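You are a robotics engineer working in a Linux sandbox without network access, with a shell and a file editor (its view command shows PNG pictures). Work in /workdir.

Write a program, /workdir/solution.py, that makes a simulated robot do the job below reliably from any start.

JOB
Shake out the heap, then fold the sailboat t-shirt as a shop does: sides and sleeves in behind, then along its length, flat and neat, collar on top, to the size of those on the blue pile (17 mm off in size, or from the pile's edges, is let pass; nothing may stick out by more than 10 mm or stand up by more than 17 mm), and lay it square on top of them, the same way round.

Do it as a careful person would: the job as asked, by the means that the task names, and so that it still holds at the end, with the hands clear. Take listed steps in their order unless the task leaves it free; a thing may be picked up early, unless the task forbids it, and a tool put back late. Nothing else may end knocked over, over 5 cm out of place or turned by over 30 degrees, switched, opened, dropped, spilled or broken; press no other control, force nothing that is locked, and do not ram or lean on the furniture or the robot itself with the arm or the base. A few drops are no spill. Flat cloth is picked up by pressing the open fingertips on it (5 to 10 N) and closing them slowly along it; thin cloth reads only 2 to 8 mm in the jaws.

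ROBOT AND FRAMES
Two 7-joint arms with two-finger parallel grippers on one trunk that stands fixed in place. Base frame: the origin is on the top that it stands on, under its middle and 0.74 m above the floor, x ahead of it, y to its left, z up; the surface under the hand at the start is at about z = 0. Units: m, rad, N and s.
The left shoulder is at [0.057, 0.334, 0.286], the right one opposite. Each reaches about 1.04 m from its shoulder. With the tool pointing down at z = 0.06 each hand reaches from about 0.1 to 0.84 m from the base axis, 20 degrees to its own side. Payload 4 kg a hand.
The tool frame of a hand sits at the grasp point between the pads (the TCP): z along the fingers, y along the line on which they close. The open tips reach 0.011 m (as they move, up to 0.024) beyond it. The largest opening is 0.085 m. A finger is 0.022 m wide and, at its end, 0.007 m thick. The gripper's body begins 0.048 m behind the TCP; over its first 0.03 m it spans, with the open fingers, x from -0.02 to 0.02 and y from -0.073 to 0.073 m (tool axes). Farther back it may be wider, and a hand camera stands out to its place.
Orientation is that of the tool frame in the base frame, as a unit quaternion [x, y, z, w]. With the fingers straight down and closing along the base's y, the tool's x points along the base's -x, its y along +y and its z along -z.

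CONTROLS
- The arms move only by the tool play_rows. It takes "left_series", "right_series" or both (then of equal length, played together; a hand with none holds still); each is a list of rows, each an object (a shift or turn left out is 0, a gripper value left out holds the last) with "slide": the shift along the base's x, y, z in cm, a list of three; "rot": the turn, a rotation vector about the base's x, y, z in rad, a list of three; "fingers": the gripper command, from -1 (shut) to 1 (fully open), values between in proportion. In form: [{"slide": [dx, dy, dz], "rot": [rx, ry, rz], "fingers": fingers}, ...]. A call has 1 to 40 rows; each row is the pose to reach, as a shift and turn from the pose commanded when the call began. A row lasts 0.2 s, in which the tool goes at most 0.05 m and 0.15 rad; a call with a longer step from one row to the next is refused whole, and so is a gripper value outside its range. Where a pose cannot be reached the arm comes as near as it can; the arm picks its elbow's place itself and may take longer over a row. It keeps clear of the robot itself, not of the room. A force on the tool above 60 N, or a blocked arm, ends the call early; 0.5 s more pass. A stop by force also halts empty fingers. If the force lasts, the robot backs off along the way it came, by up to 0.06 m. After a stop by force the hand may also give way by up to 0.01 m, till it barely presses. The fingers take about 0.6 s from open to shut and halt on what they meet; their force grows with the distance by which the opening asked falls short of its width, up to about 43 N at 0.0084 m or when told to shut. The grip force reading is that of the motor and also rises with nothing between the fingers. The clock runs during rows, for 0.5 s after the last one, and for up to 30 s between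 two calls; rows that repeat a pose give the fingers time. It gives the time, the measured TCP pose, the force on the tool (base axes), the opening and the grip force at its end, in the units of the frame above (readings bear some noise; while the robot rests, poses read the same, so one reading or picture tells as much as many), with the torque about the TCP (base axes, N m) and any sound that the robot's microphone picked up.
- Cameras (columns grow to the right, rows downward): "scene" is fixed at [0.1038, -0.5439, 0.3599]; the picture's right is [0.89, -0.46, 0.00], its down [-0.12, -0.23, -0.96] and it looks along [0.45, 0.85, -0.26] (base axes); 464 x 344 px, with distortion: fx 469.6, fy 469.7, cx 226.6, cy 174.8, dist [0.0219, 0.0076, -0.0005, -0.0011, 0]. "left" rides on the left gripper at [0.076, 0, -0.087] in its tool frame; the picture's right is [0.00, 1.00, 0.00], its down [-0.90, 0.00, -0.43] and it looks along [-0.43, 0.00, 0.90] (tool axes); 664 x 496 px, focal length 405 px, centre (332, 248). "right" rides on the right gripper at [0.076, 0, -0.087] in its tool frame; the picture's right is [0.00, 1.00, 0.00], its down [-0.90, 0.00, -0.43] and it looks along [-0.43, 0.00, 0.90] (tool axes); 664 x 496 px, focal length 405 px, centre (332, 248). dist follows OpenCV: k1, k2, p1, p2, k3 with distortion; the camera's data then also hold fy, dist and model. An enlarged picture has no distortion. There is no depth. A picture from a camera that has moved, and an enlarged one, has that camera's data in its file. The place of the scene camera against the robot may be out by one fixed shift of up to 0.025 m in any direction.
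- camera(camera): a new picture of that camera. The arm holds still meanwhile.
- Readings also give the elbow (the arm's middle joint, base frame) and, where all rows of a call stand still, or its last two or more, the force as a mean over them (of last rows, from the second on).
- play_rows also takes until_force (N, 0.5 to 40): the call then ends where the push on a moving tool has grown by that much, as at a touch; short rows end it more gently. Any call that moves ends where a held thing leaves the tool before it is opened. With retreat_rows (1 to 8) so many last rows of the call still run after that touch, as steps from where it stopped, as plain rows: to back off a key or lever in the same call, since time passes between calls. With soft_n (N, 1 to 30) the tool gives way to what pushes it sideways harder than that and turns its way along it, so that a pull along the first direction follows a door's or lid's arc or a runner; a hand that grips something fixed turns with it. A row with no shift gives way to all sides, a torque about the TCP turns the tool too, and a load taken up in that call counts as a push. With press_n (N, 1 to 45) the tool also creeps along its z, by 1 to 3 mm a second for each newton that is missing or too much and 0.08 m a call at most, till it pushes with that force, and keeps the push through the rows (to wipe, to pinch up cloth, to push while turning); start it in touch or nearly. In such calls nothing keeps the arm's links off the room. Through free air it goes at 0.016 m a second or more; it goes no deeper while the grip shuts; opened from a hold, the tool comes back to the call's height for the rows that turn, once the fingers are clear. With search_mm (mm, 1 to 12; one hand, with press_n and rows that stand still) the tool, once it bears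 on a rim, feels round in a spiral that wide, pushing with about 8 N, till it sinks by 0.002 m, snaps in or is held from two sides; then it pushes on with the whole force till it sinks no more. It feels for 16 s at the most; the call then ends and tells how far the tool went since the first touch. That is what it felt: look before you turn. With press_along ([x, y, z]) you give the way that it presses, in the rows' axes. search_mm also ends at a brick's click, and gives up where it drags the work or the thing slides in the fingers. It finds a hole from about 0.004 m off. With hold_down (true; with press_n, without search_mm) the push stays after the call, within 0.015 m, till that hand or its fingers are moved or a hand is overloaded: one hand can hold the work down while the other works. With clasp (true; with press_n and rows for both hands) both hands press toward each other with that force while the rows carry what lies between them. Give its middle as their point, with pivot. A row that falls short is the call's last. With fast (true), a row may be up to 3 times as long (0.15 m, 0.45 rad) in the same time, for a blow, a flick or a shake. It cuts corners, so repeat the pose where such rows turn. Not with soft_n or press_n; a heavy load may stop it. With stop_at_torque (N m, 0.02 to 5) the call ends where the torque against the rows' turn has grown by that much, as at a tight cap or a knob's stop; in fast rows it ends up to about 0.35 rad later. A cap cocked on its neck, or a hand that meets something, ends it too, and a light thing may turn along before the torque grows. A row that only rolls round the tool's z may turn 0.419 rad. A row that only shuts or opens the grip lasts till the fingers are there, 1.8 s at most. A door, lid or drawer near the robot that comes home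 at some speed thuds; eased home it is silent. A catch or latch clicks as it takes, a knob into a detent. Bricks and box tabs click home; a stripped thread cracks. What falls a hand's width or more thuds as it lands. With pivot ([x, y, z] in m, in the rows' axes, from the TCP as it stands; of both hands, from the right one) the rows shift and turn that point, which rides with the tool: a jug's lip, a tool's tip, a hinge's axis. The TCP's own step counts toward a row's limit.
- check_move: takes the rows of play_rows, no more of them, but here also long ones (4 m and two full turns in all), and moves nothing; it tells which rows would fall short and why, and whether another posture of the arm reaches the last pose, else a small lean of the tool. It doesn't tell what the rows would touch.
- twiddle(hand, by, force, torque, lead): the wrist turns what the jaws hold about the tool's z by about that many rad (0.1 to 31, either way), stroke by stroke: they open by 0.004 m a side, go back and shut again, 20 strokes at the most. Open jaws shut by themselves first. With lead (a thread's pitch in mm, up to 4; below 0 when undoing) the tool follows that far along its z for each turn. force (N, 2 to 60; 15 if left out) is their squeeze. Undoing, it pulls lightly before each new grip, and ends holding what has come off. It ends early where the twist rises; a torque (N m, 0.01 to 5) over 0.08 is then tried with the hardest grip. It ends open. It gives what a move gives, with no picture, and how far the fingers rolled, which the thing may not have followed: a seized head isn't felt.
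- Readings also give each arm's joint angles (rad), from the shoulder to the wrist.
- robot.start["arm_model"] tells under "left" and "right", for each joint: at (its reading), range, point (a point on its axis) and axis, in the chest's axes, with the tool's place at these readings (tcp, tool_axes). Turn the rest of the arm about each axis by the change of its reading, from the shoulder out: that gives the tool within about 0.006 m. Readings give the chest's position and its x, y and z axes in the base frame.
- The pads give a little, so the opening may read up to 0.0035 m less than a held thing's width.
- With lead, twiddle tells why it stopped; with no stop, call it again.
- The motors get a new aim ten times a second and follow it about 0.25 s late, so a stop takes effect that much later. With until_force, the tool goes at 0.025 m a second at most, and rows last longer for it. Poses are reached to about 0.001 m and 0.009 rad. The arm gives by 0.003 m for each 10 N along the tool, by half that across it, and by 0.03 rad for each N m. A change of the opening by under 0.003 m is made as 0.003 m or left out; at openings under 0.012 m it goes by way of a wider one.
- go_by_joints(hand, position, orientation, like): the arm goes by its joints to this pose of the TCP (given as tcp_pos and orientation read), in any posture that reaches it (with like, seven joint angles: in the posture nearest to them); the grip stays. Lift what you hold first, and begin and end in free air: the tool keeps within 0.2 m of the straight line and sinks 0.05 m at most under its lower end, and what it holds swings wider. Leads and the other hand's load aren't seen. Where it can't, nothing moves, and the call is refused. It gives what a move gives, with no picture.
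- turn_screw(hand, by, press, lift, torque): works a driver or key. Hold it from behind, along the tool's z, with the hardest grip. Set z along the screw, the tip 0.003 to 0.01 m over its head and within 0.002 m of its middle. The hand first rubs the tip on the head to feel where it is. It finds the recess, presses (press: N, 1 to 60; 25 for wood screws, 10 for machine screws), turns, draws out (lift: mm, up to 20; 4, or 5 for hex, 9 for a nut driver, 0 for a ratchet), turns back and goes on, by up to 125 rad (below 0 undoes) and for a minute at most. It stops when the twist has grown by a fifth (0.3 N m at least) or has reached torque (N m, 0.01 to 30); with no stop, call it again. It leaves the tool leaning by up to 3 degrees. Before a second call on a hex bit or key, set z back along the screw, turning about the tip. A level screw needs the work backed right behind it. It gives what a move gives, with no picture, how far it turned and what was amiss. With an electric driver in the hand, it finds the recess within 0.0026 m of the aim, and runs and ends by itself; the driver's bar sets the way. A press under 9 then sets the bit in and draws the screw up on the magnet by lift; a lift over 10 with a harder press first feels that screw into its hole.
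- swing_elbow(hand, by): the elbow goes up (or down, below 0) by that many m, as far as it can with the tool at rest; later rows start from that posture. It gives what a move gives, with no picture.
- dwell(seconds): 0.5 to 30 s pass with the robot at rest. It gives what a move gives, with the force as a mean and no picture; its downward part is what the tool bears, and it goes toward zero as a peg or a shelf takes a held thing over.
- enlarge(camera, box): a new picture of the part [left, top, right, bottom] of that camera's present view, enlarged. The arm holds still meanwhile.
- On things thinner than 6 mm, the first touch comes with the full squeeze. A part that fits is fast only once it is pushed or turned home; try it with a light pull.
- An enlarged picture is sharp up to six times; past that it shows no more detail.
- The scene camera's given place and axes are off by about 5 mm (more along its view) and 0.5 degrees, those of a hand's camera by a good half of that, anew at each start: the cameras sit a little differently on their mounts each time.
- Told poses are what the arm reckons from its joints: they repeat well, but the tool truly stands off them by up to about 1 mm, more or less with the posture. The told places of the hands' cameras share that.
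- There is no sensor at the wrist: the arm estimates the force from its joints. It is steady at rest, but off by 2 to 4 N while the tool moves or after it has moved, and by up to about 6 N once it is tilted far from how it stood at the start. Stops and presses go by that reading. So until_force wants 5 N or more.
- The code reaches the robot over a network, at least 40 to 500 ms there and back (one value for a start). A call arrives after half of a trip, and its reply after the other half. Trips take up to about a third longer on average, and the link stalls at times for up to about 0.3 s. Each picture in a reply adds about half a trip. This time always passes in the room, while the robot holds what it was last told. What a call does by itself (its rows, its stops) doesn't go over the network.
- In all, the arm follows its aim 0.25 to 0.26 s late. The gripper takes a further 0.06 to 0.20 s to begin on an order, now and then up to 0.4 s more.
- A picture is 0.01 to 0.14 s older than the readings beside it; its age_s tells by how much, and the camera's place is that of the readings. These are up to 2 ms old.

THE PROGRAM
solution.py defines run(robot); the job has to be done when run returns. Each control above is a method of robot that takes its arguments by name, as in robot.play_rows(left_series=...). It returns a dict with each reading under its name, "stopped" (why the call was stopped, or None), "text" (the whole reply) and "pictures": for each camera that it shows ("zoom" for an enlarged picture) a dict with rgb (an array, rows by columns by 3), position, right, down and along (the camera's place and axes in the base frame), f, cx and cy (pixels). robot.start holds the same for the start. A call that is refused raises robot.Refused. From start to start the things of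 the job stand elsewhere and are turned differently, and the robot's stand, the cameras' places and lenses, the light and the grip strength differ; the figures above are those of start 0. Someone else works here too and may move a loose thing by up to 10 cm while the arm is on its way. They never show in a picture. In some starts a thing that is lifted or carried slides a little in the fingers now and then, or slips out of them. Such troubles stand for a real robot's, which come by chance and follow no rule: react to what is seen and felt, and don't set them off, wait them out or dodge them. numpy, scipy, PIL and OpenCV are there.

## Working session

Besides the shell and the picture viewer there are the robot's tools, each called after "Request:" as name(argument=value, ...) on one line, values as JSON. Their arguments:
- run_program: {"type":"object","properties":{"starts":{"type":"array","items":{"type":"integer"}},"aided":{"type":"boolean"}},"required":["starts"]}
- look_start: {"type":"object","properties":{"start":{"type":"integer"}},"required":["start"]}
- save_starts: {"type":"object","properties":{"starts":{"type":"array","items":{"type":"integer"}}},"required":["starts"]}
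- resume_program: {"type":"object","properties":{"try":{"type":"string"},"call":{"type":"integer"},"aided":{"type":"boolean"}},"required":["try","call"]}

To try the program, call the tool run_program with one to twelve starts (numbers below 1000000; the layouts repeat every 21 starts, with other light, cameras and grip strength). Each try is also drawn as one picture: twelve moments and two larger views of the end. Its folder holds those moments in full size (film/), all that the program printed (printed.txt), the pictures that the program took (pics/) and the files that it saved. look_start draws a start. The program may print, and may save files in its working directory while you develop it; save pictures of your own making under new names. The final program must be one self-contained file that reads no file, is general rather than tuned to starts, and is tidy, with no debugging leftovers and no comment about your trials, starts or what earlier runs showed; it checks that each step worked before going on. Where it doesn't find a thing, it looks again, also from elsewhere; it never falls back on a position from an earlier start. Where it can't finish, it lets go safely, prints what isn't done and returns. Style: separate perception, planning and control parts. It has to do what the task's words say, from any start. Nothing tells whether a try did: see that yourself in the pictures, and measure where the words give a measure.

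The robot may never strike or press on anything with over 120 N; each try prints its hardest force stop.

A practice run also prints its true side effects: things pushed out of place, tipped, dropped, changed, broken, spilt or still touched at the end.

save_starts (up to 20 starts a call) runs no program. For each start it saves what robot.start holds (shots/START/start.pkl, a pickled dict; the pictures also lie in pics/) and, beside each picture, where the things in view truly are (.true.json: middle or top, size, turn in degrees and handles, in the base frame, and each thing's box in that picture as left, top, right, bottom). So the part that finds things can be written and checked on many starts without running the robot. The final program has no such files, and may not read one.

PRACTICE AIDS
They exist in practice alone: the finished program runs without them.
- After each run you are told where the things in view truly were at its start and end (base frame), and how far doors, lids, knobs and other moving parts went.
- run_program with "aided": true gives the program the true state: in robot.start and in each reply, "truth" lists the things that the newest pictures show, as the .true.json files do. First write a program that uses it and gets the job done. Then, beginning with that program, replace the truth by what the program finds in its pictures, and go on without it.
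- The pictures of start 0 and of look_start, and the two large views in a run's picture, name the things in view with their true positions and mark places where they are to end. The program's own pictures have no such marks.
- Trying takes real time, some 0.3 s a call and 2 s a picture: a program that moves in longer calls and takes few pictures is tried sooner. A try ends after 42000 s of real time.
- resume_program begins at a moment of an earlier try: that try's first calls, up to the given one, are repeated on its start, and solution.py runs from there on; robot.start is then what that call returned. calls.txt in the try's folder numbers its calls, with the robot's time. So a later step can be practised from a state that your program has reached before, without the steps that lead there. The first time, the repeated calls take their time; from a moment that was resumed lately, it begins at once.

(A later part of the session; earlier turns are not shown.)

```bash
cd /workdir; cat src/e_control.py
```

```text
# ----------------------------------------------------------------------------
# Control
# ----------------------------------------------------------------------------

PRESS, PAT = 8.5, 10.0
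NEARLY_SHUT, EMPTY_JAWS = 0.018, 0.0007


def tip_drop(opening):
    """How much higher the fingertips stand at this opening than when shut."""
    return 0.057 * (1 - np.sqrt(1 - ((opening / 2 - 0.005) / 0.057) ** 2))


def touching(grip, shift, opening):
    """The pose in which the open fingertips touch the cloth for a grip."""
    return raised(grip + opening * shift, 0.009 * np.linalg.norm(grip[4:]) - tip_drop(opening))


class Arms:
    """Moves the two hands and takes their pictures."""

    def __init__(self, robot, space):
        self.robot, self.space = robot, space
        self.wood = {}
        self.pose = {}
        self.read(robot.start)

    def read(self, reply):
        self.reply = reply
        for hand in HANDS:
            tcp = np.array(reply[f"{hand}_tcp_pos"], float)
            axes = Rotation.from_quat(reply[f"{hand}_orientation"]).as_matrix()
            self.pose[hand] = pose_of(tcp, axes, 0.0)
            roll = reply[f"{hand}_joint angles"][6] * (-1 if hand == "left" else 1)
            self.pose[hand][3] += 2 * np.pi * np.round((roll - Postures(hand, self.pose[hand]).roll[0]) / (2 * np.pi))

    def jaws(self, hand):
        return self.reply[f"{hand}_gripper_width"]

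    def holds(self, hand):
        return EMPTY_JAWS < self.jaws(hand)

    def series(self, rows, openings=()):
        """Rows of poses as the robot takes them; openings has a width (or None) for each row."""
        series = {}
        for hand, path in rows.items():
            (tcp,), (axes,) = tool_frames(self.pose[hand])
            tcps, frames = tool_frames(path)
            turns = Rotation.from_matrix(frames @ axes.T).as_rotvec()
            for before, turn in zip(turns, turns[1:]):
                if np.linalg.norm(turn - before) > np.pi:
                    turn -= 2 * np.pi * unit(turn)
            series[f"{hand}_series"] = [{"slide": (100 * (p - tcp)).tolist(), "rot": r.tolist()}
                                        for p, r in zip(tcps, turns)]
            for row, width in zip(series[f"{hand}_series"], openings):
                if width is not None:
                    row["fingers"] = float(np.clip(2 * width / FULL_OPENING - 1, -1, 1))
        return series

    def play(self, rows, openings=(), **options):
        self.read(self.robot.play_rows(**self.series(rows, openings), **options))

    def rows_in_reach(self, rows):
        """How many of the rows the robot can play as it stands."""
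        short = re.findall(r"row (\d+)", self.robot.check_move(**self.series(rows))["text"])
        return min(map(int, short)) - 1 if short else len(next(iter(rows.values())))

    def can_follow(self, move):
        """Whether the robot finds the whole of a move in reach."""
        for step in (0.06, 0.1, 0.2):
            rows, places = in_steps({hand: np.vstack([self.pose[hand], path]) for hand, path in move.items()}, step, 4 * step)
            if len(places) <= 40:
                break
        return self.rows_in_reach({hand: path[:40] for hand, path in rows.items()}) == min(len(places), 40)

    def raise_elbows(self, tolerance):
        """Swings each elbow up that has sunk away from where the planning takes it to be."""
        for hand in HANDS:
            offset = Postures(hand, self.pose[hand]).elbow[0] - self.reply[f"{hand}_elbow"]
            if np.linalg.norm(offset) > tolerance:
                try:
                    self.read(self.robot.swing_elbow(hand=hand, by=float(max(offset[2], 0.0) + 0.02)))
                except self.robot.Refused:
                    pass

    def follow(self, move, step=0.04, turn=0.14, openings=None, checked=True):
        """Goes along a move from the present poses; openings has a width (or None) for each of its poses."""
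        rows, places = in_steps({hand: np.vstack([self.pose[hand], path]) for hand, path in move.items()}, step, turn)
        widths = [None if openings is None else openings[int(np.ceil(place - 1e-9)) - 1] for place in places]
        options = {"fast": True} if step > 0.048 or turn > 0.148 else {}
        done, halted_at = 0, None
        while done < len(places):
            turned_by = np.max([np.abs(path[done:done + 40, 3] - path[done, 3]) for path in rows.values()], axis=0)
            count = int(np.argmax(np.r_[turned_by > 2.5, True]))
            part = {hand: path[done:done + count] for hand, path in rows.items()}
            free = self.rows_in_reach(part) if checked else count
            end = done + (count if free == count else max(free - 1, 0))
            if end > done:
                self.play({hand: path[done:end] for hand, path in rows.items()}, widths[done:end], **options)
                if self.reply["stopped"]:
                    raise Failure(f"a move ended early ({self.reply['stopped']})")
                if max(np.linalg.norm(self.pose[hand][:3] - path[end - 1, :3]) for hand, path in rows.items()) > 0.02:
                    raise Blocked("a move fell short")
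            if free < count:
                if halted_at == end:
                    raise Blocked("the arms cannot go on")
                self.raise_elbows(0.02)
                halted_at = end
            done = end

    def travel(self, goal, opening, lowest):
        """Brings the empty hands to poses, crossing no lower than lowest; a hand without one keeps out of the way."""
        for attempt in range(4):
            self.unwind()
            with contextlib.suppress(Blocked):
                self.cross(goal, opening, lowest, attempt)
                if not self.wound_up():
                    return self.raise_elbows(0.05)
        raise Blocked("no free way for the arms was found")

    def cross(self, goal, opening, lowest, attempt=0):
        """One try at travel; later attempts keep more room."""
        choices = [[goal[hand]] if hand in goal else [self.pose[hand], *self.space.parks(hand)] for hand in HANDS]
        goals = np.array(list(itertools.product(*choices)))
        ends = np.array([[self.pose[hand] for hand in HANDS], goals[np.argmax(self.space.pair_room(goals).clip(max=0.02))]])
        clear = ends.copy()
        clear[..., 2] = np.maximum(clear[..., 2], lowest)
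        route = self.space.way(*clear, margin=0.008 + 0.008 * attempt, seed=attempt)
        if route is None:
            raise Blocked("no free way for the arms was found")
        route = np.array([ends[0], *route, ends[1]])
        moving = np.abs(np.diff(route, axis=0)).max((1, 2)) > 0.003
        moving[-1] |= not moving.any()
        self.follow({hand: route[1:][moving, k] for k, hand in enumerate(HANDS)}, 0.08, 0.3, [opening] * moving.sum())

    def wound_up(self):
        """The hands whose upper arm leans back or is turned far round, which brings the shoulder to its limits."""
        joints = {hand: self.reply[f"{hand}_joint angles"] for hand in HANDS}
        return [hand for hand in HANDS if joints[hand][1] < -0.15 or abs(joints[hand][2]) > 1.7]

    def unwind(self):
        """Takes such arms by their joints to the usual posture."""
        for hand in self.wound_up():
            with contextlib.suppress(Blocked):
                self.cross({hand: np.r_[self.pose[hand][:2], max(self.pose[hand][2], 0.22), self.pose[hand][3:]],
                            OTHER[hand]: self.space.parks(OTHER[hand])[0]}, FULL_OPENING, 0.14)
            arm = Postures(hand, pose([0.42, 0.55 * SHOULDER[hand][1]], 0.3, 0.0))
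            self.read(self.robot.go_by_joints(hand=hand, position=arm.tcp[0].tolist(), like=arm.joints(),
                                              orientation=Rotation.from_matrix(arm.axes[0]).as_quat().tolist()))

    def settle(self):
        self.read(self.robot.dwell(seconds=0.5))

    def picture(self, hand, points=None):
        """A View from a hand's camera; with points, enlarged to the part that holds them."""
        if points is None:
            return View(self.robot.camera(camera=hand)["pictures"][hand])
        camera = self.robot.start["pictures"][hand]
        (tcp,), (axes,) = tool_frames(self.pose[hand])
        rays = (points - tcp - axes @ CAMERA_PLACE) @ axes @ CAMERA_AXES.T
        pixels = camera["f"] * rays[:, :2] / rays[:, 2:] + [camera["cx"], camera["cy"]]
        size = np.array(camera["rgb"].shape[1::-1])
        half = size / 2 * min(1.0, np.max((np.ptp(pixels, axis=0) + 16) / size))
        middle = np.clip((pixels.min(0) + pixels.max(0)) / 2, half, size - half)
        box = [int(round(v)) for v in (*(middle - half), *(middle + half))]
        return View(self.robot.enlarge(camera=hand, box=box)["pictures"]["zoom"])

    def look(self, points, height=0.5, pair=False, lowest=0.08):
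        """Views of the points from above: one, or two from places apart."""
        goal, hands = self.space.viewpoints(points, self.pose, height, pair)
        self.travel(goal, FULL_OPENING, lowest)
        self.settle()
        return [self.picture(hand, points).balance(self.wood[hand]) for hand in hands]

    def look_twice(self, points, height, lowest):
        """Two views of the points by one camera, a step apart, to tell heights from."""
        goal, (hand,) = self.space.viewpoints(points, self.pose, height, False)
        self.travel(goal, FULL_OPENING, lowest)
        self.settle()
        first = self.picture(hand, points)
        self.travel({**goal, hand: self.space.step_aside(goal, hand)}, FULL_OPENING, lowest)
        self.settle()
        return [view.balance(self.wood[hand]) for view in (first, self.picture(hand, points))]

    def pinch(self, grips, opening, press):
        """Presses the open fingertips on the cloth and closes them slowly along it, to end at the grips' poses.

        A grip is a pose and the hand's shift from it for each metre that the jaws are open.
        """
        widths = np.r_[[opening] * 4, np.linspace(opening, NEARLY_SHUT, int((opening - NEARLY_SHUT) / 0.009) + 2)]
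        touch = {hand: touching(*grip, opening) for hand, grip in grips.items()}
        self.follow({hand: np.array([raised(p, 0.015), p]) for hand, p in touch.items()}, 0.045, checked=False)
        self.play({hand: self.pose[hand] + np.outer(widths - opening, shift) for hand, (_, shift) in grips.items()},
                  widths, press_n=press, press_along=[0, 0, -1])
        # Shut under the press, the fingers would stall on the table before they grip hard.
        self.play({hand: np.tile(raised(self.pose[hand] - NEARLY_SHUT * shift * [1, 1, 0.5, 0, 0, 0], 0.002), (2, 1))
                   for hand, (_, shift) in grips.items()}, [0.0])

    def catch(self, grips, opening):
        """Pinches, and once more and harder with a hand that got nothing; tells whether all hold cloth."""
        self.pinch(grips, opening, PRESS)
        empty = {hand: grip for hand, grip in grips.items() if not self.holds(hand)}
        if empty:
            self.follow({hand: np.array([raised(self.pose[hand], 0.02), raised(touching(*grip, opening), 0.025)])
                         for hand, grip in empty.items()}, 0.012, openings=[None, opening], checked=False)
            self.pinch(empty, opening, PRESS + 3)
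        return all(self.holds(hand) for hand in grips)

    def shake(self, direction):
        swing = np.outer([1, 1, -1, -1, 1, 1, -1, -1, 0, 0], np.r_[0.04 * direction, 0, 0, 0, 0])
        self.play({hand: self.pose[hand] + swing for hand in HANDS}, fast=True)

    def pat(self, move):
        """Presses with the fingertips at the end of a move, and goes back to its start."""
        self.follow({hand: path[1:] for hand, path in move.items()})
        self.play({hand: np.tile(self.pose[hand], (3, 1)) for hand in move}, press_n=PAT, press_along=[0, 0, -1])
        self.follow({hand: path[:1] for hand, path in move.items()})

    def release(self, hands, opening=0.03):
        """Opens the fingers, the lower one staying where it is, and draws the hands back along their fingers."""
        rows = {}
        for hand in hands:
            here = self.pose[hand]
            axes = tool_frames(here)[1][0]
            upper = axes[:, 1] * np.clip(axes[2, 1] / 0.3, -1, 1) * (opening - self.jaws(hand)) / 2
            shifts = [upper / 2, upper, upper - 0.012 * axes[:, 2], upper - 0.03 * axes[:, 2] + 0.004 * UP,
                      upper - 0.03 * axes[:, 2] + 0.025 * UP]
            rows[hand] = here + np.pad(shifts, ((0, 0), (0, 3)))
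        self.play(rows, [opening])

    def let_go(self):
        """Sets down whatever the hands hold, and lifts them clear."""
        def level(z):
            return {hand: np.r_[here[:2], z, here[3:]][None] for hand, here in self.pose.items()}

        holding = [hand for hand in HANDS if self.jaws(hand) < 0.015]
        with contextlib.suppress(Failure, self.robot.Refused):
            if holding:
                self.follow({hand: level(min(self.pose[hand][2], 0.09))[hand] for hand in holding})
        self.play({hand: np.tile(self.pose[hand], (2, 1)) for hand in HANDS}, [0.04])
        with contextlib.suppress(Failure, self.robot.Refused):
            self.follow({hand: level(max(self.pose[hand][2], 0.18))[hand] for hand in HANDS})
```

```bash
cd /workdir; cat src/f_job.py; cat dev/exp9.py
```

```text
# ----------------------------------------------------------------------------
# The job
# ----------------------------------------------------------------------------

SIDE_TOLERANCE = 0.06
FLAT_SHIRT_AREA = np.array([[0.19, -0.025], [0.275, 0.28], [0.2, 0.39], [0.06, 0.47]])


def square_round(points, margin):
    """The corners of a rectangle that holds the points with a margin."""
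    centre, sides, degrees = cv2.minAreaRect(points.astype(np.float32))
    return Box(centre, np.radians(degrees), sides[1], sides[0]).corners(margin)


def sight_points(outline, z=0.0):
    return np.pad(dense(outline, 0.12), ((0, 0), (0, 1)), constant_values=z)


class Job:
    def __init__(self, robot):
        self.space = Space()
        self.arms = Arms(robot, self.space)
        self.table = self.site = self.cloth = None
        self.lowest = 0.14

    def survey(self):
        """Finds the table, and returns views of all of it."""
        arms = self.arms
        sides = dict(zip(HANDS, (1, -1)))
        near = {hand: pose([0.40, 0.17 * side], 0.43, 0.0) for hand, side in sides.items()}
        far = {hand: pose([0.46, 0.17 * side], 0.44, -side * (np.pi - 0.15), [-0.2, 0.0]) for hand, side in sides.items()}
        views = []
        for station in (near, far):
            arms.travel(station, FULL_OPENING, 0.2)
            views += [arms.picture(hand) for hand in HANDS]
        arms.wood = arms.wood or {hand: view.wood_colour() for hand, view in zip(HANDS, views)}
        if any(colour is None for colour in arms.wood.values()):
            raise Failure("the table was not found")
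        for hand, view in zip(HANDS * 2, views):
            view.balance(arms.wood[hand])
        self.table = self.space.table = self.table or Table(views)
        return views

    def find_pile(self, views=()):
        """Measures the pile from above: where the views show it, else where it was, else wherever it is found."""
        for attempt in range(4):
            top = max((pile_top(view, 0.03)[0] for view in views), key=area_of, default=None)
            if top is None:
                outline = self.space.pile.corners(0.04)
            elif area_of(top) > 0.008:
                outline = square_round(outline_of(top), 0.045 + 0.02 * attempt)
            else:
                views = self.survey()
                continue
            views = self.arms.look_twice(sight_points(outline, 0.03), 0.38 + 0.03 * attempt, self.lowest)
            pile = fit_pile(views)
            if pile is not None:
                self.space.pile = pile
                return
        raise Failure("the pile was not found")

    def whereabouts(self, cloths):
        """An outline round the shirt as it was seen; the whole table is searched if it was not."""
        if not any(cloth.found for cloth in cloths):
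            cloths = [Cloth(view, self.table, self.space.pile) for view in self.survey()]
        cloth = max(cloths, key=lambda cloth: (cloth.found and cloth.whole, cloth.area))
        if not cloth.found:
            raise Failure("the shirt was not found")
        return square_round(cloth.outline, 0.03 if cloth.whole else 0.07)

    def see(self, outline, height=0.48, z=0.004, pair=False):
        """Looks at the shirt where it should lie, and again wherever that does not show all of it."""
        for _ in range(3):
            views = self.arms.look(sight_points(outline), height, pair, self.lowest)
            cloths = [Cloth(view, self.table, self.space.pile, z) for view in views]
            if all(cloth.whole for cloth in cloths):
                break
            outline = self.whereabouts(cloths)
        if not cloths[0].found:
            raise Failure("the shirt was not found")
        self.cloth = cloths[0]
        return cloths

    def approach(self, steps):
        """Brings the open hands above the grips of the best of the steps; gives it, its move, grips and pinch."""
        for step, move, grips in ways_to_do(self.space, list(steps)):
            pinch = {}
            for hand, grip in grips.items():
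                lean = abs(move[hand][0, 4:] @ grip.outward)
                shift = np.r_[grip.outward * np.cos(lean) * (0.1 if step.shake else 1.0), np.sin(lean), 0, 0, 0] / 2
                pinch[hand] = move[hand][0], shift
            above = {hand: raised(touching(*grip, step.opening), 0.045) for hand, grip in pinch.items()}
            try:
                self.arms.travel(above, step.opening, self.lowest)
            except Blocked:
                continue
            if self.arms.can_follow(move):
                return step, move, grips, pinch
        raise Blocked("the arms cannot make the move")

    def has_moved(self, grips):
        """Whether the hands, above their grips, see the cloth elsewhere than it was."""
        changes = np.array([self.cloth.changes(self.arms.picture(hand).balance(self.arms.wood[hand]), grip.place)
                            for hand, grip in grips.items()])
        return changes[:, 0].max() > 0.5 or changes[:, 1].min() > 0.7

    def perform(self, steps):
        """Pinches the cloth, follows the paths of the best of the steps and lets go; tells whether it was caught."""
        arms = self.arms
        step, move, grips, pinch = self.approach(steps)
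        if self.has_moved(grips):
            return False
        if not arms.catch(pinch, step.opening):
            arms.release(move)
            return False
        done = 1
        if step.shake:
            arms.follow({hand: path[1:step.shake + 1] for hand, path in move.items()}, step.pace)
            arms.shake(left_of(unit(arms.pose["left"][:2] - arms.pose["right"][:2])))
            done = step.shake + 1
        arms.follow({hand: path[done:] for hand, path in move.items()}, step.pace)
        arms.release(move, 0.04 if step.shake else 0.028)
        return True

    def insist(self, steps, outline, height, z):
        """Performs one of the steps that a function plans; where the cloth is not caught, looks and plans again."""
        for _ in range(3):
            if self.perform(steps()):
                return
            self.see(outline, height, z)
        raise Failure("the cloth could not be picked up")

    def shake_out(self, outline):
        """Takes the heap by its far ends, shakes it and lays it down; gives the outline within which it then lies."""
        self.lowest = 0.14
        step, area = choose_shake_out(self.space, heap_grips(self.space, footprint(self.see(outline, 0.42, pair=True))), self.site)
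        return area.corners() if self.perform([step]) else square_round(self.cloth.outline, 0.05)

    def spread(self, outline):
        """Shakes the shirt out until it lies flat on its front, and gives its body."""
        outline = self.shake_out(outline)
        for _ in range(5):
            cloth, = self.see(outline)
            hem = find_hem(cloth)
            if hem is None:
                outline = self.shake_out(square_round(cloth.outline, 0.03))
                continue
            self.lowest = 0.08
            corners, up = hem
            body = fit_body(cloth, bearing(up))
            in_place = np.abs(body.corners() - self.site.corners()).max() < 0.06
            if in_place and not cloth.face_up and lies_flat(cloth, body):
                return body
            if self.perform(hem_lay(corners, up if cloth.face_up else -up, self.site, skews) for skews in SKEWS):
                outline = on_shirt(self.site, *mirrored(FLAT_SHIRT_AREA).T)
        raise Failure("the shirt would not lie flat")

    def fold_sides(self, body):
        """Folds both sides and sleeves in over the back, and gives the strip that is left."""
        pile = self.space.pile
        areas = on_shirt(body, *mirrored(FLAT_SHIRT_AREA).T), Box(body.centre, body.angle, 0.26, 0.48).corners()
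        for side, sleeve_z, area, height in zip((-1, 1), (0.016, 0.022), areas, (0.48, 0.4)):
            self.insist(lambda: side_folds(side_holds(self.cloth, body, side), body, side, pile, sleeve_z), areas[0], 0.48, 0.004)
            self.see(area, height, 0.008)
            reach = self.cloth.reaches(body, side, np.linspace(-0.19, 0.15, 18))
            if np.abs(reach - pile.width / 2).max() > SIDE_TOLERANCE:
                raise Failure("a side is not folded in")
        return fit_box(self.cloth.mask, body.angle)

    def fold_length(self, strip):
        """Folds the collar end over the hem, and gives the packet."""
        self.insist(lambda: length_folds(shoulder_holds(self.cloth, strip), strip, self.space.pile), strip.corners(0.04), 0.4, 0.008)
        self.find_pile()
        self.see(Box(strip.at(0.0, -0.15), strip.angle, 0.27, 0.32).corners(), 0.34, 0.016)
        packet = fit_box(self.cloth.mask, strip.angle + np.pi)
        if abs(packet.length - self.space.pile.length) > 0.03:
            raise Failure("the shirt is not folded to the length of the pile")
        return packet

    def inspect(self):
        pile = self.space.pile
        return Stack(self.arms.look_twice(sight_points(pile.corners(0.04), pile.height), 0.36, self.lowest), self.table, pile)

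    def stack(self, packet):
        """Lays the packet on the pile, collar on top, and pats down what stands up."""
        self.lowest = self.space.pile.height + 0.08
        self.insist(lambda: stackings(fold_holds(self.cloth, packet), packet, self.space.pile), packet.corners(0.045), 0.34, 0.016)
        stack = self.inspect()
        bumps = stack.bumps(0.008)
        if bumps:
            move = self.space.fit(pats(bumps, stack.top + 0.005))[0][1]
            self.arms.travel({hand: path[0] for hand, path in move.items()}, 0.02, self.lowest)
            self.arms.pat(move)
            stack = self.inspect()
        if stack.faults():
            raise Failure("the shirt is on the pile, but " + " and ".join(stack.faults()))

    def carry_out(self):
        views = self.survey()
        self.find_pile(views)
        self.site = choose_site(self.space)
        heap = self.whereabouts([Cloth(view, self.table, self.space.pile) for view in views])
        self.stack(self.fold_length(self.fold_sides(self.spread(heap))))


def run(robot):
    job = Job(robot)
    try:
        job.carry_out()
        print("The shirt lies folded on the pile.")
    except (Failure, robot.Refused) as trouble:
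        job.arms.let_go()
        print(f"Not done: {trouble}.")
from xp import *
import sol
K=273
V={
 K+0:dict(P=(0.1,0)),
 K+3:dict(L=dict(inset=0.032,opening=0.046),P=(-0.1,0)),
 K+4:dict(L=dict(skew=0.0),P=(0,0.1)),
 K+7:dict(S=dict(height=0.12),P=(0,0.1)),
 K+8:dict(L=dict(inset=0.034,opening=0.048,x=0.072,skew=0.6),P=(-0.1,0)),
 K+9:dict(L=dict(start_lean=0.0),S=dict(height=0.16),P=(0.1,0)),
 K+17:dict(L=dict(lean=0.15),P=(0,0.1)),
 K+14:dict(L=dict(inset=0.03,opening=0.044),S=dict(height=0.12),P=(0,-0.08)),
 K+16:dict(P=(0,0.1)),
 K+6:dict(L=dict(start_lean=0.2),P=(0,0.1)),
 K+10:dict(S=dict(height=0.11),P=(0,0.1)),
 K+1:dict(L=dict(z=0.02),P=(0,0.1)),
}
def push_move(space,pile,shift):
    way=unit(shift); half=np.max((pile.corners()-pile.centre)@way); start=pile.centre-(half+0.045)*way; end=pile.centre+shift-(half+0.013)*way
    keep,space.pile=space.pile,None; O=[]
    for hand in HANDS:
        for k in range(-2,3):
            for lean in(0.2,0.45,0.05):
                p=np.array([pose(q,z,bearing(way)+k*np.pi,-lean*way) for q,z in((start,0.09),(start,-0.006),(end,-0.006),(end-0.025*way,-0.004),(end-0.025*way,0.09))])
                O.append((min(space.room(hand,p)[0].min(),0.03)-0.03*abs(lean-0.2),hand,p))
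    space.pile=keep; return max(O,key=lambda o:o[0])
def pile_truth(job,label):
    o=job.r.camera(camera='left')['truth']+job.r.camera(camera='right')['truth']; print('PT',label,sorted({(t['name'][:4],*t['centre'],t.get('yaw',0),t.get('top_z',0)) for t in o}))
def push_test(job,d):
    a=job.arms; pile=job.space.pile; shift=pile.at(*d)-pile.centre; pile_truth(job,'before')
    for sh in(shift,-shift):
        room,hand,p=push_move(job.space,pile,sh); print('PUSH',round(room,3),hand,p[1],sh)
        if room<0: return
        a.travel({hand:p[0],OTHER[hand]:job.space.parks(OTHER[hand])[0]},FULL_OPENING,0.12); a.follow({hand:p[1:]},0.02)
        pile=job.space.pile=Box(pile.centre+sh,pile.angle,pile.width,pile.length,pile.height)
        a.look(sight_points(pile.corners(0.04),0.04),0.36,False,0.12); pile_truth(job,'after')
class X(Job):
    def see(s,*a,**k):
        o=Job.see(s,*a,**k); state(s.r,'see'); c=o[0]; print('SEEN',s.r.n,c.whole,round(c.area,4),c.face_up); return o
    def find_pile(s,*a):
        Job.find_pile(s,*a); p=s.space.pile; t=true_pile(s.r) if s.r.start.get('truth') else None
        print('PILE',s.r.n,p.centre,round(p.angle,3),*np.round([p.width,p.length,p.height],4),*([t.local(p.centre),round(wrap(p.angle-t.angle),3)] if t else []))
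    def approach(s,steps):
        o=Job.approach(s,steps); st,move,grips,_=o
        print('PLAN',s.r.n,st.drawback,{h:(p[0],p[-1],round(np.abs(p[:,4:]).max(),2)) for h,p in move.items()}); return o
    def has_moved(s,grips):
        ch=np.array([s.cloth.changes(s.arms.picture(h).balance(s.arms.wood[h]),g.place) for h,g in grips.items()]); print('HOVER',ch.ravel()); return False
    def perform(s,steps):
        o=Job.perform(s,steps); print('DID',o,s.r.n,time.strftime('%X')); return o
    def spread(s,o):
        print('SITE',s.site.centre,s.site.angle); b=Job.spread(s,o); print('BODY',s.site.local(b.centre),wrap(b.angle-s.site.angle),b.width,b.length); s.body=b; return b
    def fold_sides(s,b):
        o=Job.fold_sides(s,b); print('STRIP',b.local(o.centre),wrap(o.angle-b.angle),o.width,o.length,[s.cloth.reaches(b,q,np.linspace(-0.19,0.15,7)) for q in(1,-1)]); return o
    def fold_length(s,st):
        o=Job.fold_length(s,st)
        print('PACKET',st.local(o.centre),wrap(o.angle-st.angle-np.pi),o.width,o.length); s.r.camera(camera='scene'); return o
    def carry_out(s):
        try: Job.carry_out(s)
        except Failure as e:
            print('Not done:',e); s.arms.let_go()
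        if s.r.start.get('truth') and s.space.pile: push_test(s,s.v.get('P',(0,0.1)))
    def inspect(s):
        o=Job.inspect(s); state(s.r,'inspect'); print('STACK',s.r.n,o.overhang,round(o.top,3),round(o.rise.max(),3),o.faults()); s.r.camera(camera='scene'); return o
def run(robot,mock=None):
    if mock is None: sys.stdout=open('log.txt','w',buffering=1)
    n=mock if mock is not None else int(os.getcwd().split('start')[-1]); v=V.get(n,{}); print('V',n,v,time.strftime('%X'))
    r=logger.Logged(robot); r._shirt=[t for t in robot.start['truth'] if 'sail' in t['name']][0] if robot.start.get('truth') else {}
    sol.STACK.update(v.get('S',{})); sol.LENGTH.update(v.get('L',{}))
    for k,x in v.items():
        if k.isupper() and len(k)>5: assert hasattr(sol,k); setattr(sol,k,x)
    X.r=r; X.v=v; sol.Job=X
    flat=sol.lies_flat
    def lies(c,b):
        o=flat(c,b); print('FLAT',o,round(b.width,3),round(b.length,3),np.array([c.edge(b.at(x,0.0),b.up)-b.length/2 for x in(-0.11,0.11)]),[c.reaches(b,q,(0.0,0.06,0.12)) for q in(1,-1)]); return o
    sol.lies_flat=lies
    hold=Arms.pinch
    grip=lambda a,hs:' '.join(f"{a.jaws(h)*1000:.1f}/{a.reply[h+'_gripper_force']:.0f}" for h in hs)
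    def pinch(a,g,*o): hold(a,g,*o); print('JAWS',grip(a,g))
    Arms.pinch=pinch
    rel=Arms.release
    def release(a,*x): print('HELD',grip(a,HANDS)); rel(a,*x)
    Arms.release=release
    sol.run(r); print('done',time.strftime('%X'))
```

```bash
cd /workdir; cat src/b_perception.py
```

```text
# ----------------------------------------------------------------------------
# Perception
#
# Pictures are redrawn as maps seen from straight above, and colours are read
# as log ratios against the table's wood, which takes out light and colour cast.
# ----------------------------------------------------------------------------

CELL = 0.002
MAP_ORIGIN = np.array([-0.06, -0.76])
MAP_SIZE = (540, 760)
BLUE_GREY, BLUE_CLOTH, BLUE_DEEP = 0.27, 0.68, 0.97
RELIEF_BIAS, ROUNDED_EDGE, SHADED_RIM = 0.003, 0.011, 0.006
SHIRT_WIDTH, SHIRT_LENGTH = 0.32, 0.44


def to_cell(xy):
    return (np.asarray(xy)[..., :2] - MAP_ORIGIN) / CELL


def to_world(cell):
    return np.asarray(cell) * CELL + MAP_ORIGIN


def disc(radius):
    n = 2 * int(round(radius / CELL)) + 1
    return cv2.getStructuringElement(cv2.MORPH_ELLIPSE, (n, n))


def opened(mask, radius):
    return cv2.morphologyEx(mask.astype(np.uint8), cv2.MORPH_OPEN, disc(radius)) > 0


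def closed(mask, radius):
    return cv2.morphologyEx(mask.astype(np.uint8), cv2.MORPH_CLOSE, disc(radius)) > 0


def grown(mask, radius):
    return cv2.dilate(mask.astype(np.uint8), disc(radius)) > 0


def largest_part(mask):
    count, labels, sizes, _ = cv2.connectedComponentsWithStats(mask.astype(np.uint8), connectivity=4)
    if count < 2:
        return np.zeros(mask.shape, bool)
    return labels == 1 + np.argmax(sizes[1:, cv2.CC_STAT_AREA])


def polygon_mask(points):
    mask = np.zeros(MAP_SIZE[::-1], np.uint8)
    cv2.fillPoly(mask, [np.round(to_cell(points) * 16).astype(np.int32)], 1, shift=4)
    return mask > 0


def area_of(mask):
    return mask.sum() * CELL ** 2


def points_of(mask):
    return to_world(np.argwhere(mask)[:, ::-1])


def outline_of(mask):
    """The outer border of a mask, counterclockwise."""
    contours, _ = cv2.findContours(mask.astype(np.uint8), cv2.RETR_EXTERNAL, cv2.CHAIN_APPROX_NONE)
    contour = max(contours, key=cv2.contourArea)
    return to_world(contour[::1 if cv2.contourArea(contour, True) > 0 else -1, 0])


def read_map(values, xy):
    """A map's values at points, interpolated."""
    cell = to_cell(xy)
    return ndimage.map_coordinates(values.astype(np.float32, copy=False), [cell[..., 1], cell[..., 0]], order=1)


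def clear_of_fingers(x, y):
    """Whether a hand camera's ray (right and down, per unit depth) passes the open fingers."""
    return (y < 0.16) | ((np.abs(x) < 0.28) & (y < 0.55))


class View:
    """A hand camera's picture: blueness, greenness and brightness against the table."""

    def __init__(self, picture):
        self.f, self.centre = picture["f"], np.array([picture["cx"], picture["cy"]])
        self.place = np.array(picture["position"], float)
        self.axes = np.array([picture["right"], picture["down"], picture["along"]], float)
        self.lens = np.array([[self.f, 0, self.centre[0]], [0, picture.get("fy", self.f), self.centre[1]], [0, 0, 1]])
        rgb = np.asarray(picture["rgb"], np.float32)
        if picture.get("dist") is not None:
            rgb = cv2.undistort(rgb, self.lens, np.array(picture["dist"], float))
        red, green, blue = cv2.split(np.log(cv2.GaussianBlur(rgb, (0, 0), 0.8) + 1))
        rows, columns = np.indices(red.shape)
        free = clear_of_fingers((columns - self.centre[0]) / self.f, (rows - self.centre[1]) / self.f)
        self.layers = np.dstack([blue - red, green - 0.6 * red - 0.4 * blue, green, free]).astype(np.float32)
        weave = (red + green + blue - cv2.GaussianBlur(red + green + blue, (0, 0), 5)) / 3
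        self.weave = free * weave / np.sqrt(cv2.GaussianBlur(weave ** 2, (0, 0), 5) + 2e-5)

    def wood_colour(self):
        """The colour of the table between the arms, or None if too little of it shows."""
        blue, green, bright, seen = self.from_above()
        near = seen & polygon_mask(np.array([[0.07, -0.25], [0.33, -0.25], [0.33, 0.25], [0.07, 0.25]]))
        if area_of(near) < 0.02:
            return None
        near &= blue < np.percentile(blue[near], 10) + 0.15
        return np.array([np.median(layer[near]) for layer in (blue, green, bright)], np.float32)

    def balance(self, wood):
        self.layers[:, :, :3] -= wood
        return self

    def redrawn(self, layers, origin, cell, size, height):
        plane = np.column_stack([[cell, 0, 0], [0, cell, 0], np.r_[origin, height] - self.place])
        return cv2.warpPerspective(layers, self.lens @ self.axes @ plane, size, flags=cv2.INTER_LINEAR | cv2.WARP_INVERSE_MAP)

    def from_above(self, height=0.0):
        """Maps of blueness, greenness, brightness and what is in view, for a level plane."""
        step = self.f * CELL / (self.place[2] - height)
        layers = cv2.GaussianBlur(self.layers, (0, 0), 0.35 * step) if step > 1.8 else self.layers
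        blue, green, bright, seen = cv2.split(self.redrawn(layers, MAP_ORIGIN, CELL, MAP_SIZE, height))
        return blue, green, bright, seen > 0.99

    def cast(self, xy, height, onto=0.0):
        """Where points at a height appear in the map of another plane."""
        return self.place[:2] + (xy - self.place[:2]) * (self.place[2] - onto) / (self.place[2] - height)


class Table:
    """The table top: its edges, which of them have a wall behind, and what else lies on it."""

    def __init__(self, views):
        votes = {kind: np.zeros(MAP_SIZE[::-1], np.int16) for kind in ("wood", "cloth", "grey", "other")}
        for view in views:
            blue, green, _, seen = view.from_above()
            wood = (blue < BLUE_GREY) & (cv2.GaussianBlur(green, (0, 0), 2) > -0.028)
            grey = (blue >= BLUE_GREY) & (blue < BLUE_CLOTH)
            cloth = blue >= BLUE_CLOTH
            for kind, mask in (("wood", wood), ("cloth", cloth), ("grey", grey), ("other", ~(wood | grey | cloth))):
                votes[kind] += mask & seen
        wood = opened(votes["wood"] > votes["other"], 0.012)
        top = largest_part(wood | grown(opened(votes["cloth"] > 0, 0.012), 0.01)) & wood
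        if area_of(top) < 0.1:
            raise Failure("the table was not found")
        hull = cv2.convexHull(to_cell(outline_of(closed(top, 0.03) | top)).astype(np.float32))
        hull = cv2.convexHull(np.vstack([hull[:, 0], to_cell(points_of(top)[::50])]).astype(np.float32))
        self.corners = to_world(cv2.approxPolyDP(hull, 0.006 / CELL, True)[:, 0].astype(float))
        self.mask = polygon_mask(self.corners)
        self.clutter = opened(self.mask & (votes["other"] > votes["wood"] + votes["cloth"]), 0.02)
        edges, walls = [], []
        for a, b in zip(self.corners, np.roll(self.corners, -1, 0)):
            outward = -left_of(unit(b - a))
            edges.append(np.r_[outward, outward @ a])
            beyond = np.linspace(a, b, 40) + 0.04 * outward
            grey, other = (read_map(votes[kind], beyond).sum() for kind in ("grey", "other"))
            if np.linalg.norm(b - a) > 0.3 and outward[0] > -0.5 and grey > 2 * other + 15:
                walls.append(edges[-1])
        self.edges, self.walls = np.array(edges), np.array(walls).reshape(-1, 3)

    def inside(self, xy):
        """Distance of points from the nearest edge, negative off the table."""
        return np.min(self.edges[:, 2] - xy[..., :2] @ self.edges[:, :2].T, axis=-1)

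    def from_walls(self, xy):
        return np.min(self.walls[:, 2] - xy[..., :2] @ self.walls[:, :2].T, axis=-1, initial=1.0)


class Box:
    """A rectangle in the plane with a collar end: x runs across it and y towards the collar."""

    def __init__(self, centre, angle, width, length, height=0.0):
        self.centre, self.angle = np.asarray(centre, float), angle
        self.width, self.length, self.height = width, length, height
        self.up = along(angle)
        self.right = -left_of(self.up)

    def at(self, x, y):
        return self.centre + np.multiply.outer(x, self.right) + np.multiply.outer(y, self.up)

    def local(self, xy):
        d = np.asarray(xy)[..., :2] - self.centre
        return np.stack([d @ self.right, d @ self.up], -1)

    def corners(self, margin=0.0):
        x, y = self.width / 2 + margin, self.length / 2 + margin
        return self.at(np.array([x, -x, -x, x]), np.array([y, y, -y, -y]))

    def distance(self, xy):
        """Distance of points from the rectangle, negative within it."""
        d = np.abs(self.local(xy)) - [self.width / 2, self.length / 2]
        return np.linalg.norm(np.maximum(d, 0), axis=-1) + np.minimum(d.max(-1), 0)


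def fit_box(mask, near_angle):
    """The rectangle round a folded shirt, with its axis midway between the two long sides."""
    border, angle = outline_of(mask), near_angle
    for _ in range(3):
        box = Box(border.mean(0), angle, 0, 0)
        x, y = box.local(border).T
        middle = np.abs(y - (y.max() + y.min()) / 2) < 0.33 * np.ptp(y)
        slopes = [np.polyfit(y[middle & side], x[middle & side], 1)[0] for side in (x < 0, x > 0)]
        angle -= np.arctan(np.mean(slopes))
    box = Box(box.centre, angle, 0, 0)
    local = box.local(border)
    low, high = local.min(0) - CELL / 2, local.max(0) + CELL / 2
    return Box(box.at(*(low + high) / 2), angle, *(high - low))


def relief(views, places):
    """The surface's height at places, from where the weave matches in two views; NaN where it does not."""
    origin, cell, heights = places.min(0) - 0.01, 0.001, np.arange(0.0, 0.11, 0.001)
    columns, rows = np.round((places - origin) / cell).astype(int).T
    size = (int(columns.max()) + 10, int(rows.max()) + 10)
    matches = []
    for height in heights:
        a, b = (view.redrawn(view.weave, origin, cell, size, height) for view in views)
        ab, aa, bb = (cv2.GaussianBlur(product, (0, 0), 4)[rows, columns] for product in (a * b, a * a, b * b))
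        matches.append(ab / np.sqrt(aa * bb + 1e-3))
    best, found = np.max(matches, axis=0), heights[np.argmax(matches, axis=0)]
    rival = np.where(np.abs(heights[:, None] - found) > 0.008, matches, 0.0).max(0)
    return np.where((best > 0.6) & (best > rival + 0.12), found, np.nan)


def pile_top(view, height):
    """The pale shirt on top of the pile, and whether all of it is in view."""
    blue, _, bright, seen = view.from_above(height)
    pale = seen & (blue > BLUE_CLOTH) & (blue < BLUE_DEEP)
    core = largest_part(opened(pale, 0.012))
    if area_of(core) < 0.008:
        return core, False
    edge = seen & (blue > 0.45) & (blue < BLUE_DEEP) & (bright > np.median(bright[core]) - 0.4)
    top = ndimage.binary_fill_holes(largest_part(opened(edge & grown(core, 0.012), 0.004)))
    return top, bool(seen[grown(top, 0.006)].all())


def fit_pile(views):
    """The pile as a Box, from two views of it from above; None if they do not show it whole."""
    top, whole = pile_top(views[0], 0.03)
    if not whole or area_of(top) < 0.02:
        return None
    heights = relief(views, points_of(~grown(~top, 0.025))[::7])
    if np.isfinite(heights).mean() < 0.2:
        return None
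    height = float(np.nanmedian(heights)) + RELIEF_BIAS
    top, _ = pile_top(views[0], height - ROUNDED_EDGE)
    _, sides, degrees = cv2.minAreaRect(to_cell(outline_of(top)).astype(np.float32))
    box = fit_box(top, np.radians(degrees + (90 if sides[0] < sides[1] else 0)))
    y = box.local(points_of(top))[:, 1]
    collar_ahead = np.sum(y > box.length / 2 - 0.02) < np.sum(y < 0.02 - box.length / 2)
    return Box(box.centre, wrap(box.angle + (0 if collar_ahead else np.pi)),
               box.width + SHADED_RIM, box.length + SHADED_RIM, height)


class Cloth:
    """The shirt as one view shows it: its silhouette on a level plane, and its print."""

    def __init__(self, view, table, pile, height=0.004):
        self.height = height
        self.blue, green, self.bright, seen = view.from_above(height)
        behind_pile = np.zeros_like(seen)
        if height < pile.height:
            rim = pile.corners(0.019)
            shadow = np.vstack([view.cast(rim, z, height) for z in (0.0, pile.height)])
            behind_pile = polygon_mask(cv2.convexHull(shadow.astype(np.float32))[:, 0])
        self.seen = seen.copy()
        seen &= grown(table.mask, 0.05)
        deep = seen & (self.blue > BLUE_DEEP)
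        core = opened(deep & ~behind_pile, 0.008) | opened(deep, 0.024)
        level = np.median(self.bright[core]) if core.any() else 0.0
        over_pile = opened(deep & (self.bright > level - 0.45), 0.006)
        plain = seen & (self.blue > 0.6) & ~behind_pile | over_pile & behind_pile if height < pile.height else deep
        vivid = seen & ((green < -0.15) | ((self.blue < -0.4) & (green > 0.08)))
        body = opened(plain | vivid & grown(core, 0.04), 0.002) & (grown(core, 0.04) | behind_pile)
        body = largest_part(opened(closed(body, 0.006), 0.003))
        self.mask = ndimage.binary_fill_holes(body)
        self.print = opened(self.mask & vivid, 0.002)
        self.area = area_of(self.mask)
        self.found = self.area > 0.008
        self.face_up = area_of(self.print) > 0.0004
        self.whole = False
        if self.found:
            self.whole = bool(self.seen[grown(self.mask, 0.006)].all())
            self.outline = outline_of(self.mask)
            self.centre = points_of(self.mask).mean(0)

    def edge(self, start, direction, farthest=0.4):
        """How far the cloth reaches from a point on it in a direction."""
        steps = np.arange(0, farthest, 0.001)
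        off = np.flatnonzero(read_map(self.mask, start + steps[:, None] * direction) < 0.5)
        return steps[off[0]] if len(off) else farthest

    def inside_edge(self, start, direction, inset):
        """The point that lies inset from the cloth's edge, on the way from start in a direction."""
        return start + (self.edge(start, direction) - inset) * direction

    def reaches(self, frame, side, heights):
        """How far the cloth reaches from a frame's middle line to one side, at heights along it."""
        return np.array([self.edge(frame.at(0.0, y), side * frame.right) for y in heights])

    def changes(self, view, place):
        """Round a place: the share of the cloth that a close view no longer shows, and of the bare top now covered."""
        blue, _, _, seen = view.from_above(self.height)
        near = seen & polygon_mask(place + 0.04 * along(np.arange(12) * np.pi / 6).T)
        cloth, bare = near & ~grown(~self.mask, 0.006), near & ~grown(self.mask, 0.006)
        return (blue[cloth] < 0.6).sum() / (cloth.sum() + 10), (blue[bare] > BLUE_DEEP).sum() / (bare.sum() + 10)


def footprint(cloths):
    """What lies on the table in all views, without the parts that only stand in the way of one."""
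    mask = np.ones(MAP_SIZE[::-1], bool)
    for cloth in cloths:
        mask &= cloth.mask | ~cloth.seen
    return largest_part(opened(mask & np.any([cloth.mask for cloth in cloths], axis=0), 0.004))


def far_ends(mask):
    """The two points of a shape that lie farthest apart."""
    border = outline_of(mask)
    distances = np.linalg.norm(border[:, None] - border, axis=-1)
    return border[list(np.unravel_index(np.argmax(distances), distances.shape))]


def spot_near(mask, point, inset):
    """The middle of the cloth around a point of its border, moved to lie inset from that point."""
    cloth = points_of(mask)
    middle = cloth[np.linalg.norm(cloth - point, axis=1) < 0.05].mean(0)
    return point + inset * unit(middle - point)


def corner_of(cloth, direction, inset):
    """The point of the cloth that lies farthest in a direction, moved inwards by inset."""
    reach = cloth.outline @ unit(direction)
    return cloth.outline[reach > reach.max() - 0.002].mean(0) - inset * unit(direction)


def find_hem(cloth):
    """A straight edge as wide as the shirt, with square corners: those corners and the way from it into the cloth."""
    found = []
    for angle in np.radians(np.arange(0, 360, 10)):
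        up = along(angle)
        right, left = (corner_of(cloth, side * left_of(up) - up, 0.0) for side in (-1, 1))
        width = np.linalg.norm(right - left)
        frame = Box((right + left) / 2, bearing(left_of(right - left)), 0, 0)
        if abs(wrap(frame.angle - angle)) > 0.15 or not SHIRT_WIDTH - 0.06 < width < SHIRT_WIDTH + 0.03:
            continue
        hem = [cloth.edge(frame.at(x, 0.05), -frame.up) - 0.05 for x in np.linspace(-0.11, 0.11, 9)]
        sides = np.array([cloth.reaches(frame, side, (0.04, 0.07, 0.1)) for side in (1, -1)]) - width / 2
        found.append((np.abs(hem).mean() + 0.5 * np.abs(sides).mean(), frame))
    misfit, frame = min(found, key=lambda item: item[0], default=(1.0, None))
    if misfit > 0.031:
        return None
    return [corner_of(cloth, side * frame.right - frame.up, 0.008) for side in (1, -1)], frame.up


def fit_body(cloth, near_angle, straight=0.19):
    """A shirt that lies flat, as a Box from hem to collar; its sides are straight up to that far from the hem."""
    angle = near_angle
    for _ in range(4):
        frame = Box(cloth.centre, angle, 0, 0)
        x, y = frame.local(cloth.outline).T
        hem = np.median(y[(np.abs(x) < 0.07) & (y < 0)])
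        heights = hem + np.linspace(0.03, straight, 17)
        right, left = (cloth.reaches(frame, side, heights) for side in (1, -1))
        angle -= np.arctan(stats.theilslopes((right - left) / 2, heights)[0])
    middle = np.median(right - left) / 2
    top = y[np.abs(x - middle) < 0.08].max()
    return Box(frame.at(middle, (hem + top) / 2), frame.angle, np.median(right + left), top - hem + CELL)


def lies_flat(cloth, body):
    """Whether the silhouette is that of the whole body, with the collar in the middle."""
    shoulders = [cloth.edge(body.at(x, 0.0), body.up) - body.length / 2 for x in (-0.11, 0.11)]
    chest = [cloth.reaches(body, side, (0.0, 0.06, 0.12)).min() for side in (1, -1)]
    return (abs(body.width - SHIRT_WIDTH) < 0.02 and abs(body.length - SHIRT_LENGTH) < 0.022
            and min(shoulders) > -0.06 and abs(shoulders[0] - shoulders[1]) < 0.022 and min(chest) > 0.14)


class Stack:
    """The shirt on the pile, from two views: how far its edges lie beyond the pile's, and how high its parts stand."""

    def __init__(self, views, table, pile):
        self.cloth = Cloth(views[0], table, pile, pile.height + 0.017)
        if not self.cloth.found:
            raise Failure("the shirt was not seen on the pile")
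        x, y = pile.local(self.cloth.outline).T
        self.overhang = np.array([x.max(), -x.min(), y.max(), -y.min()]) - np.repeat([pile.width, pile.length], 2) / 2
        self.places = points_of(~grown(~self.cloth.mask, 0.008))[::3]
        heights = relief(views, self.places)
        self.places, heights = self.places[np.isfinite(heights)], heights[np.isfinite(heights)]
        near = spatial.cKDTree(self.places).query(self.places, 12)[1]
        self.top = np.median(heights)
        self.rise = np.median(heights[near], axis=1) - self.top

    def bumps(self, least):
        """The highest place that rises by more than least, and the next one a hand's width from it."""
        high = self.places[np.argsort(-self.rise)[:np.sum(self.rise > least)]]
        return [*high[:1], *high[np.linalg.norm(high - high[:1], axis=1) > 0.11][:1]]

    def faults(self):
        """What is amiss, in words."""
        size = self.overhang.reshape(2, 2).sum(1)
        checks = {"the print is not on top": not self.cloth.face_up,
                  "it is not the size of the pile": np.abs(size).max() > 0.017,
                  "it is not square on the pile": np.abs(self.overhang).max() > 0.017,
                  "a part of it stands up": self.rise.max() > 0.017}
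        return [fault for fault, found in checks.items() if found]
```

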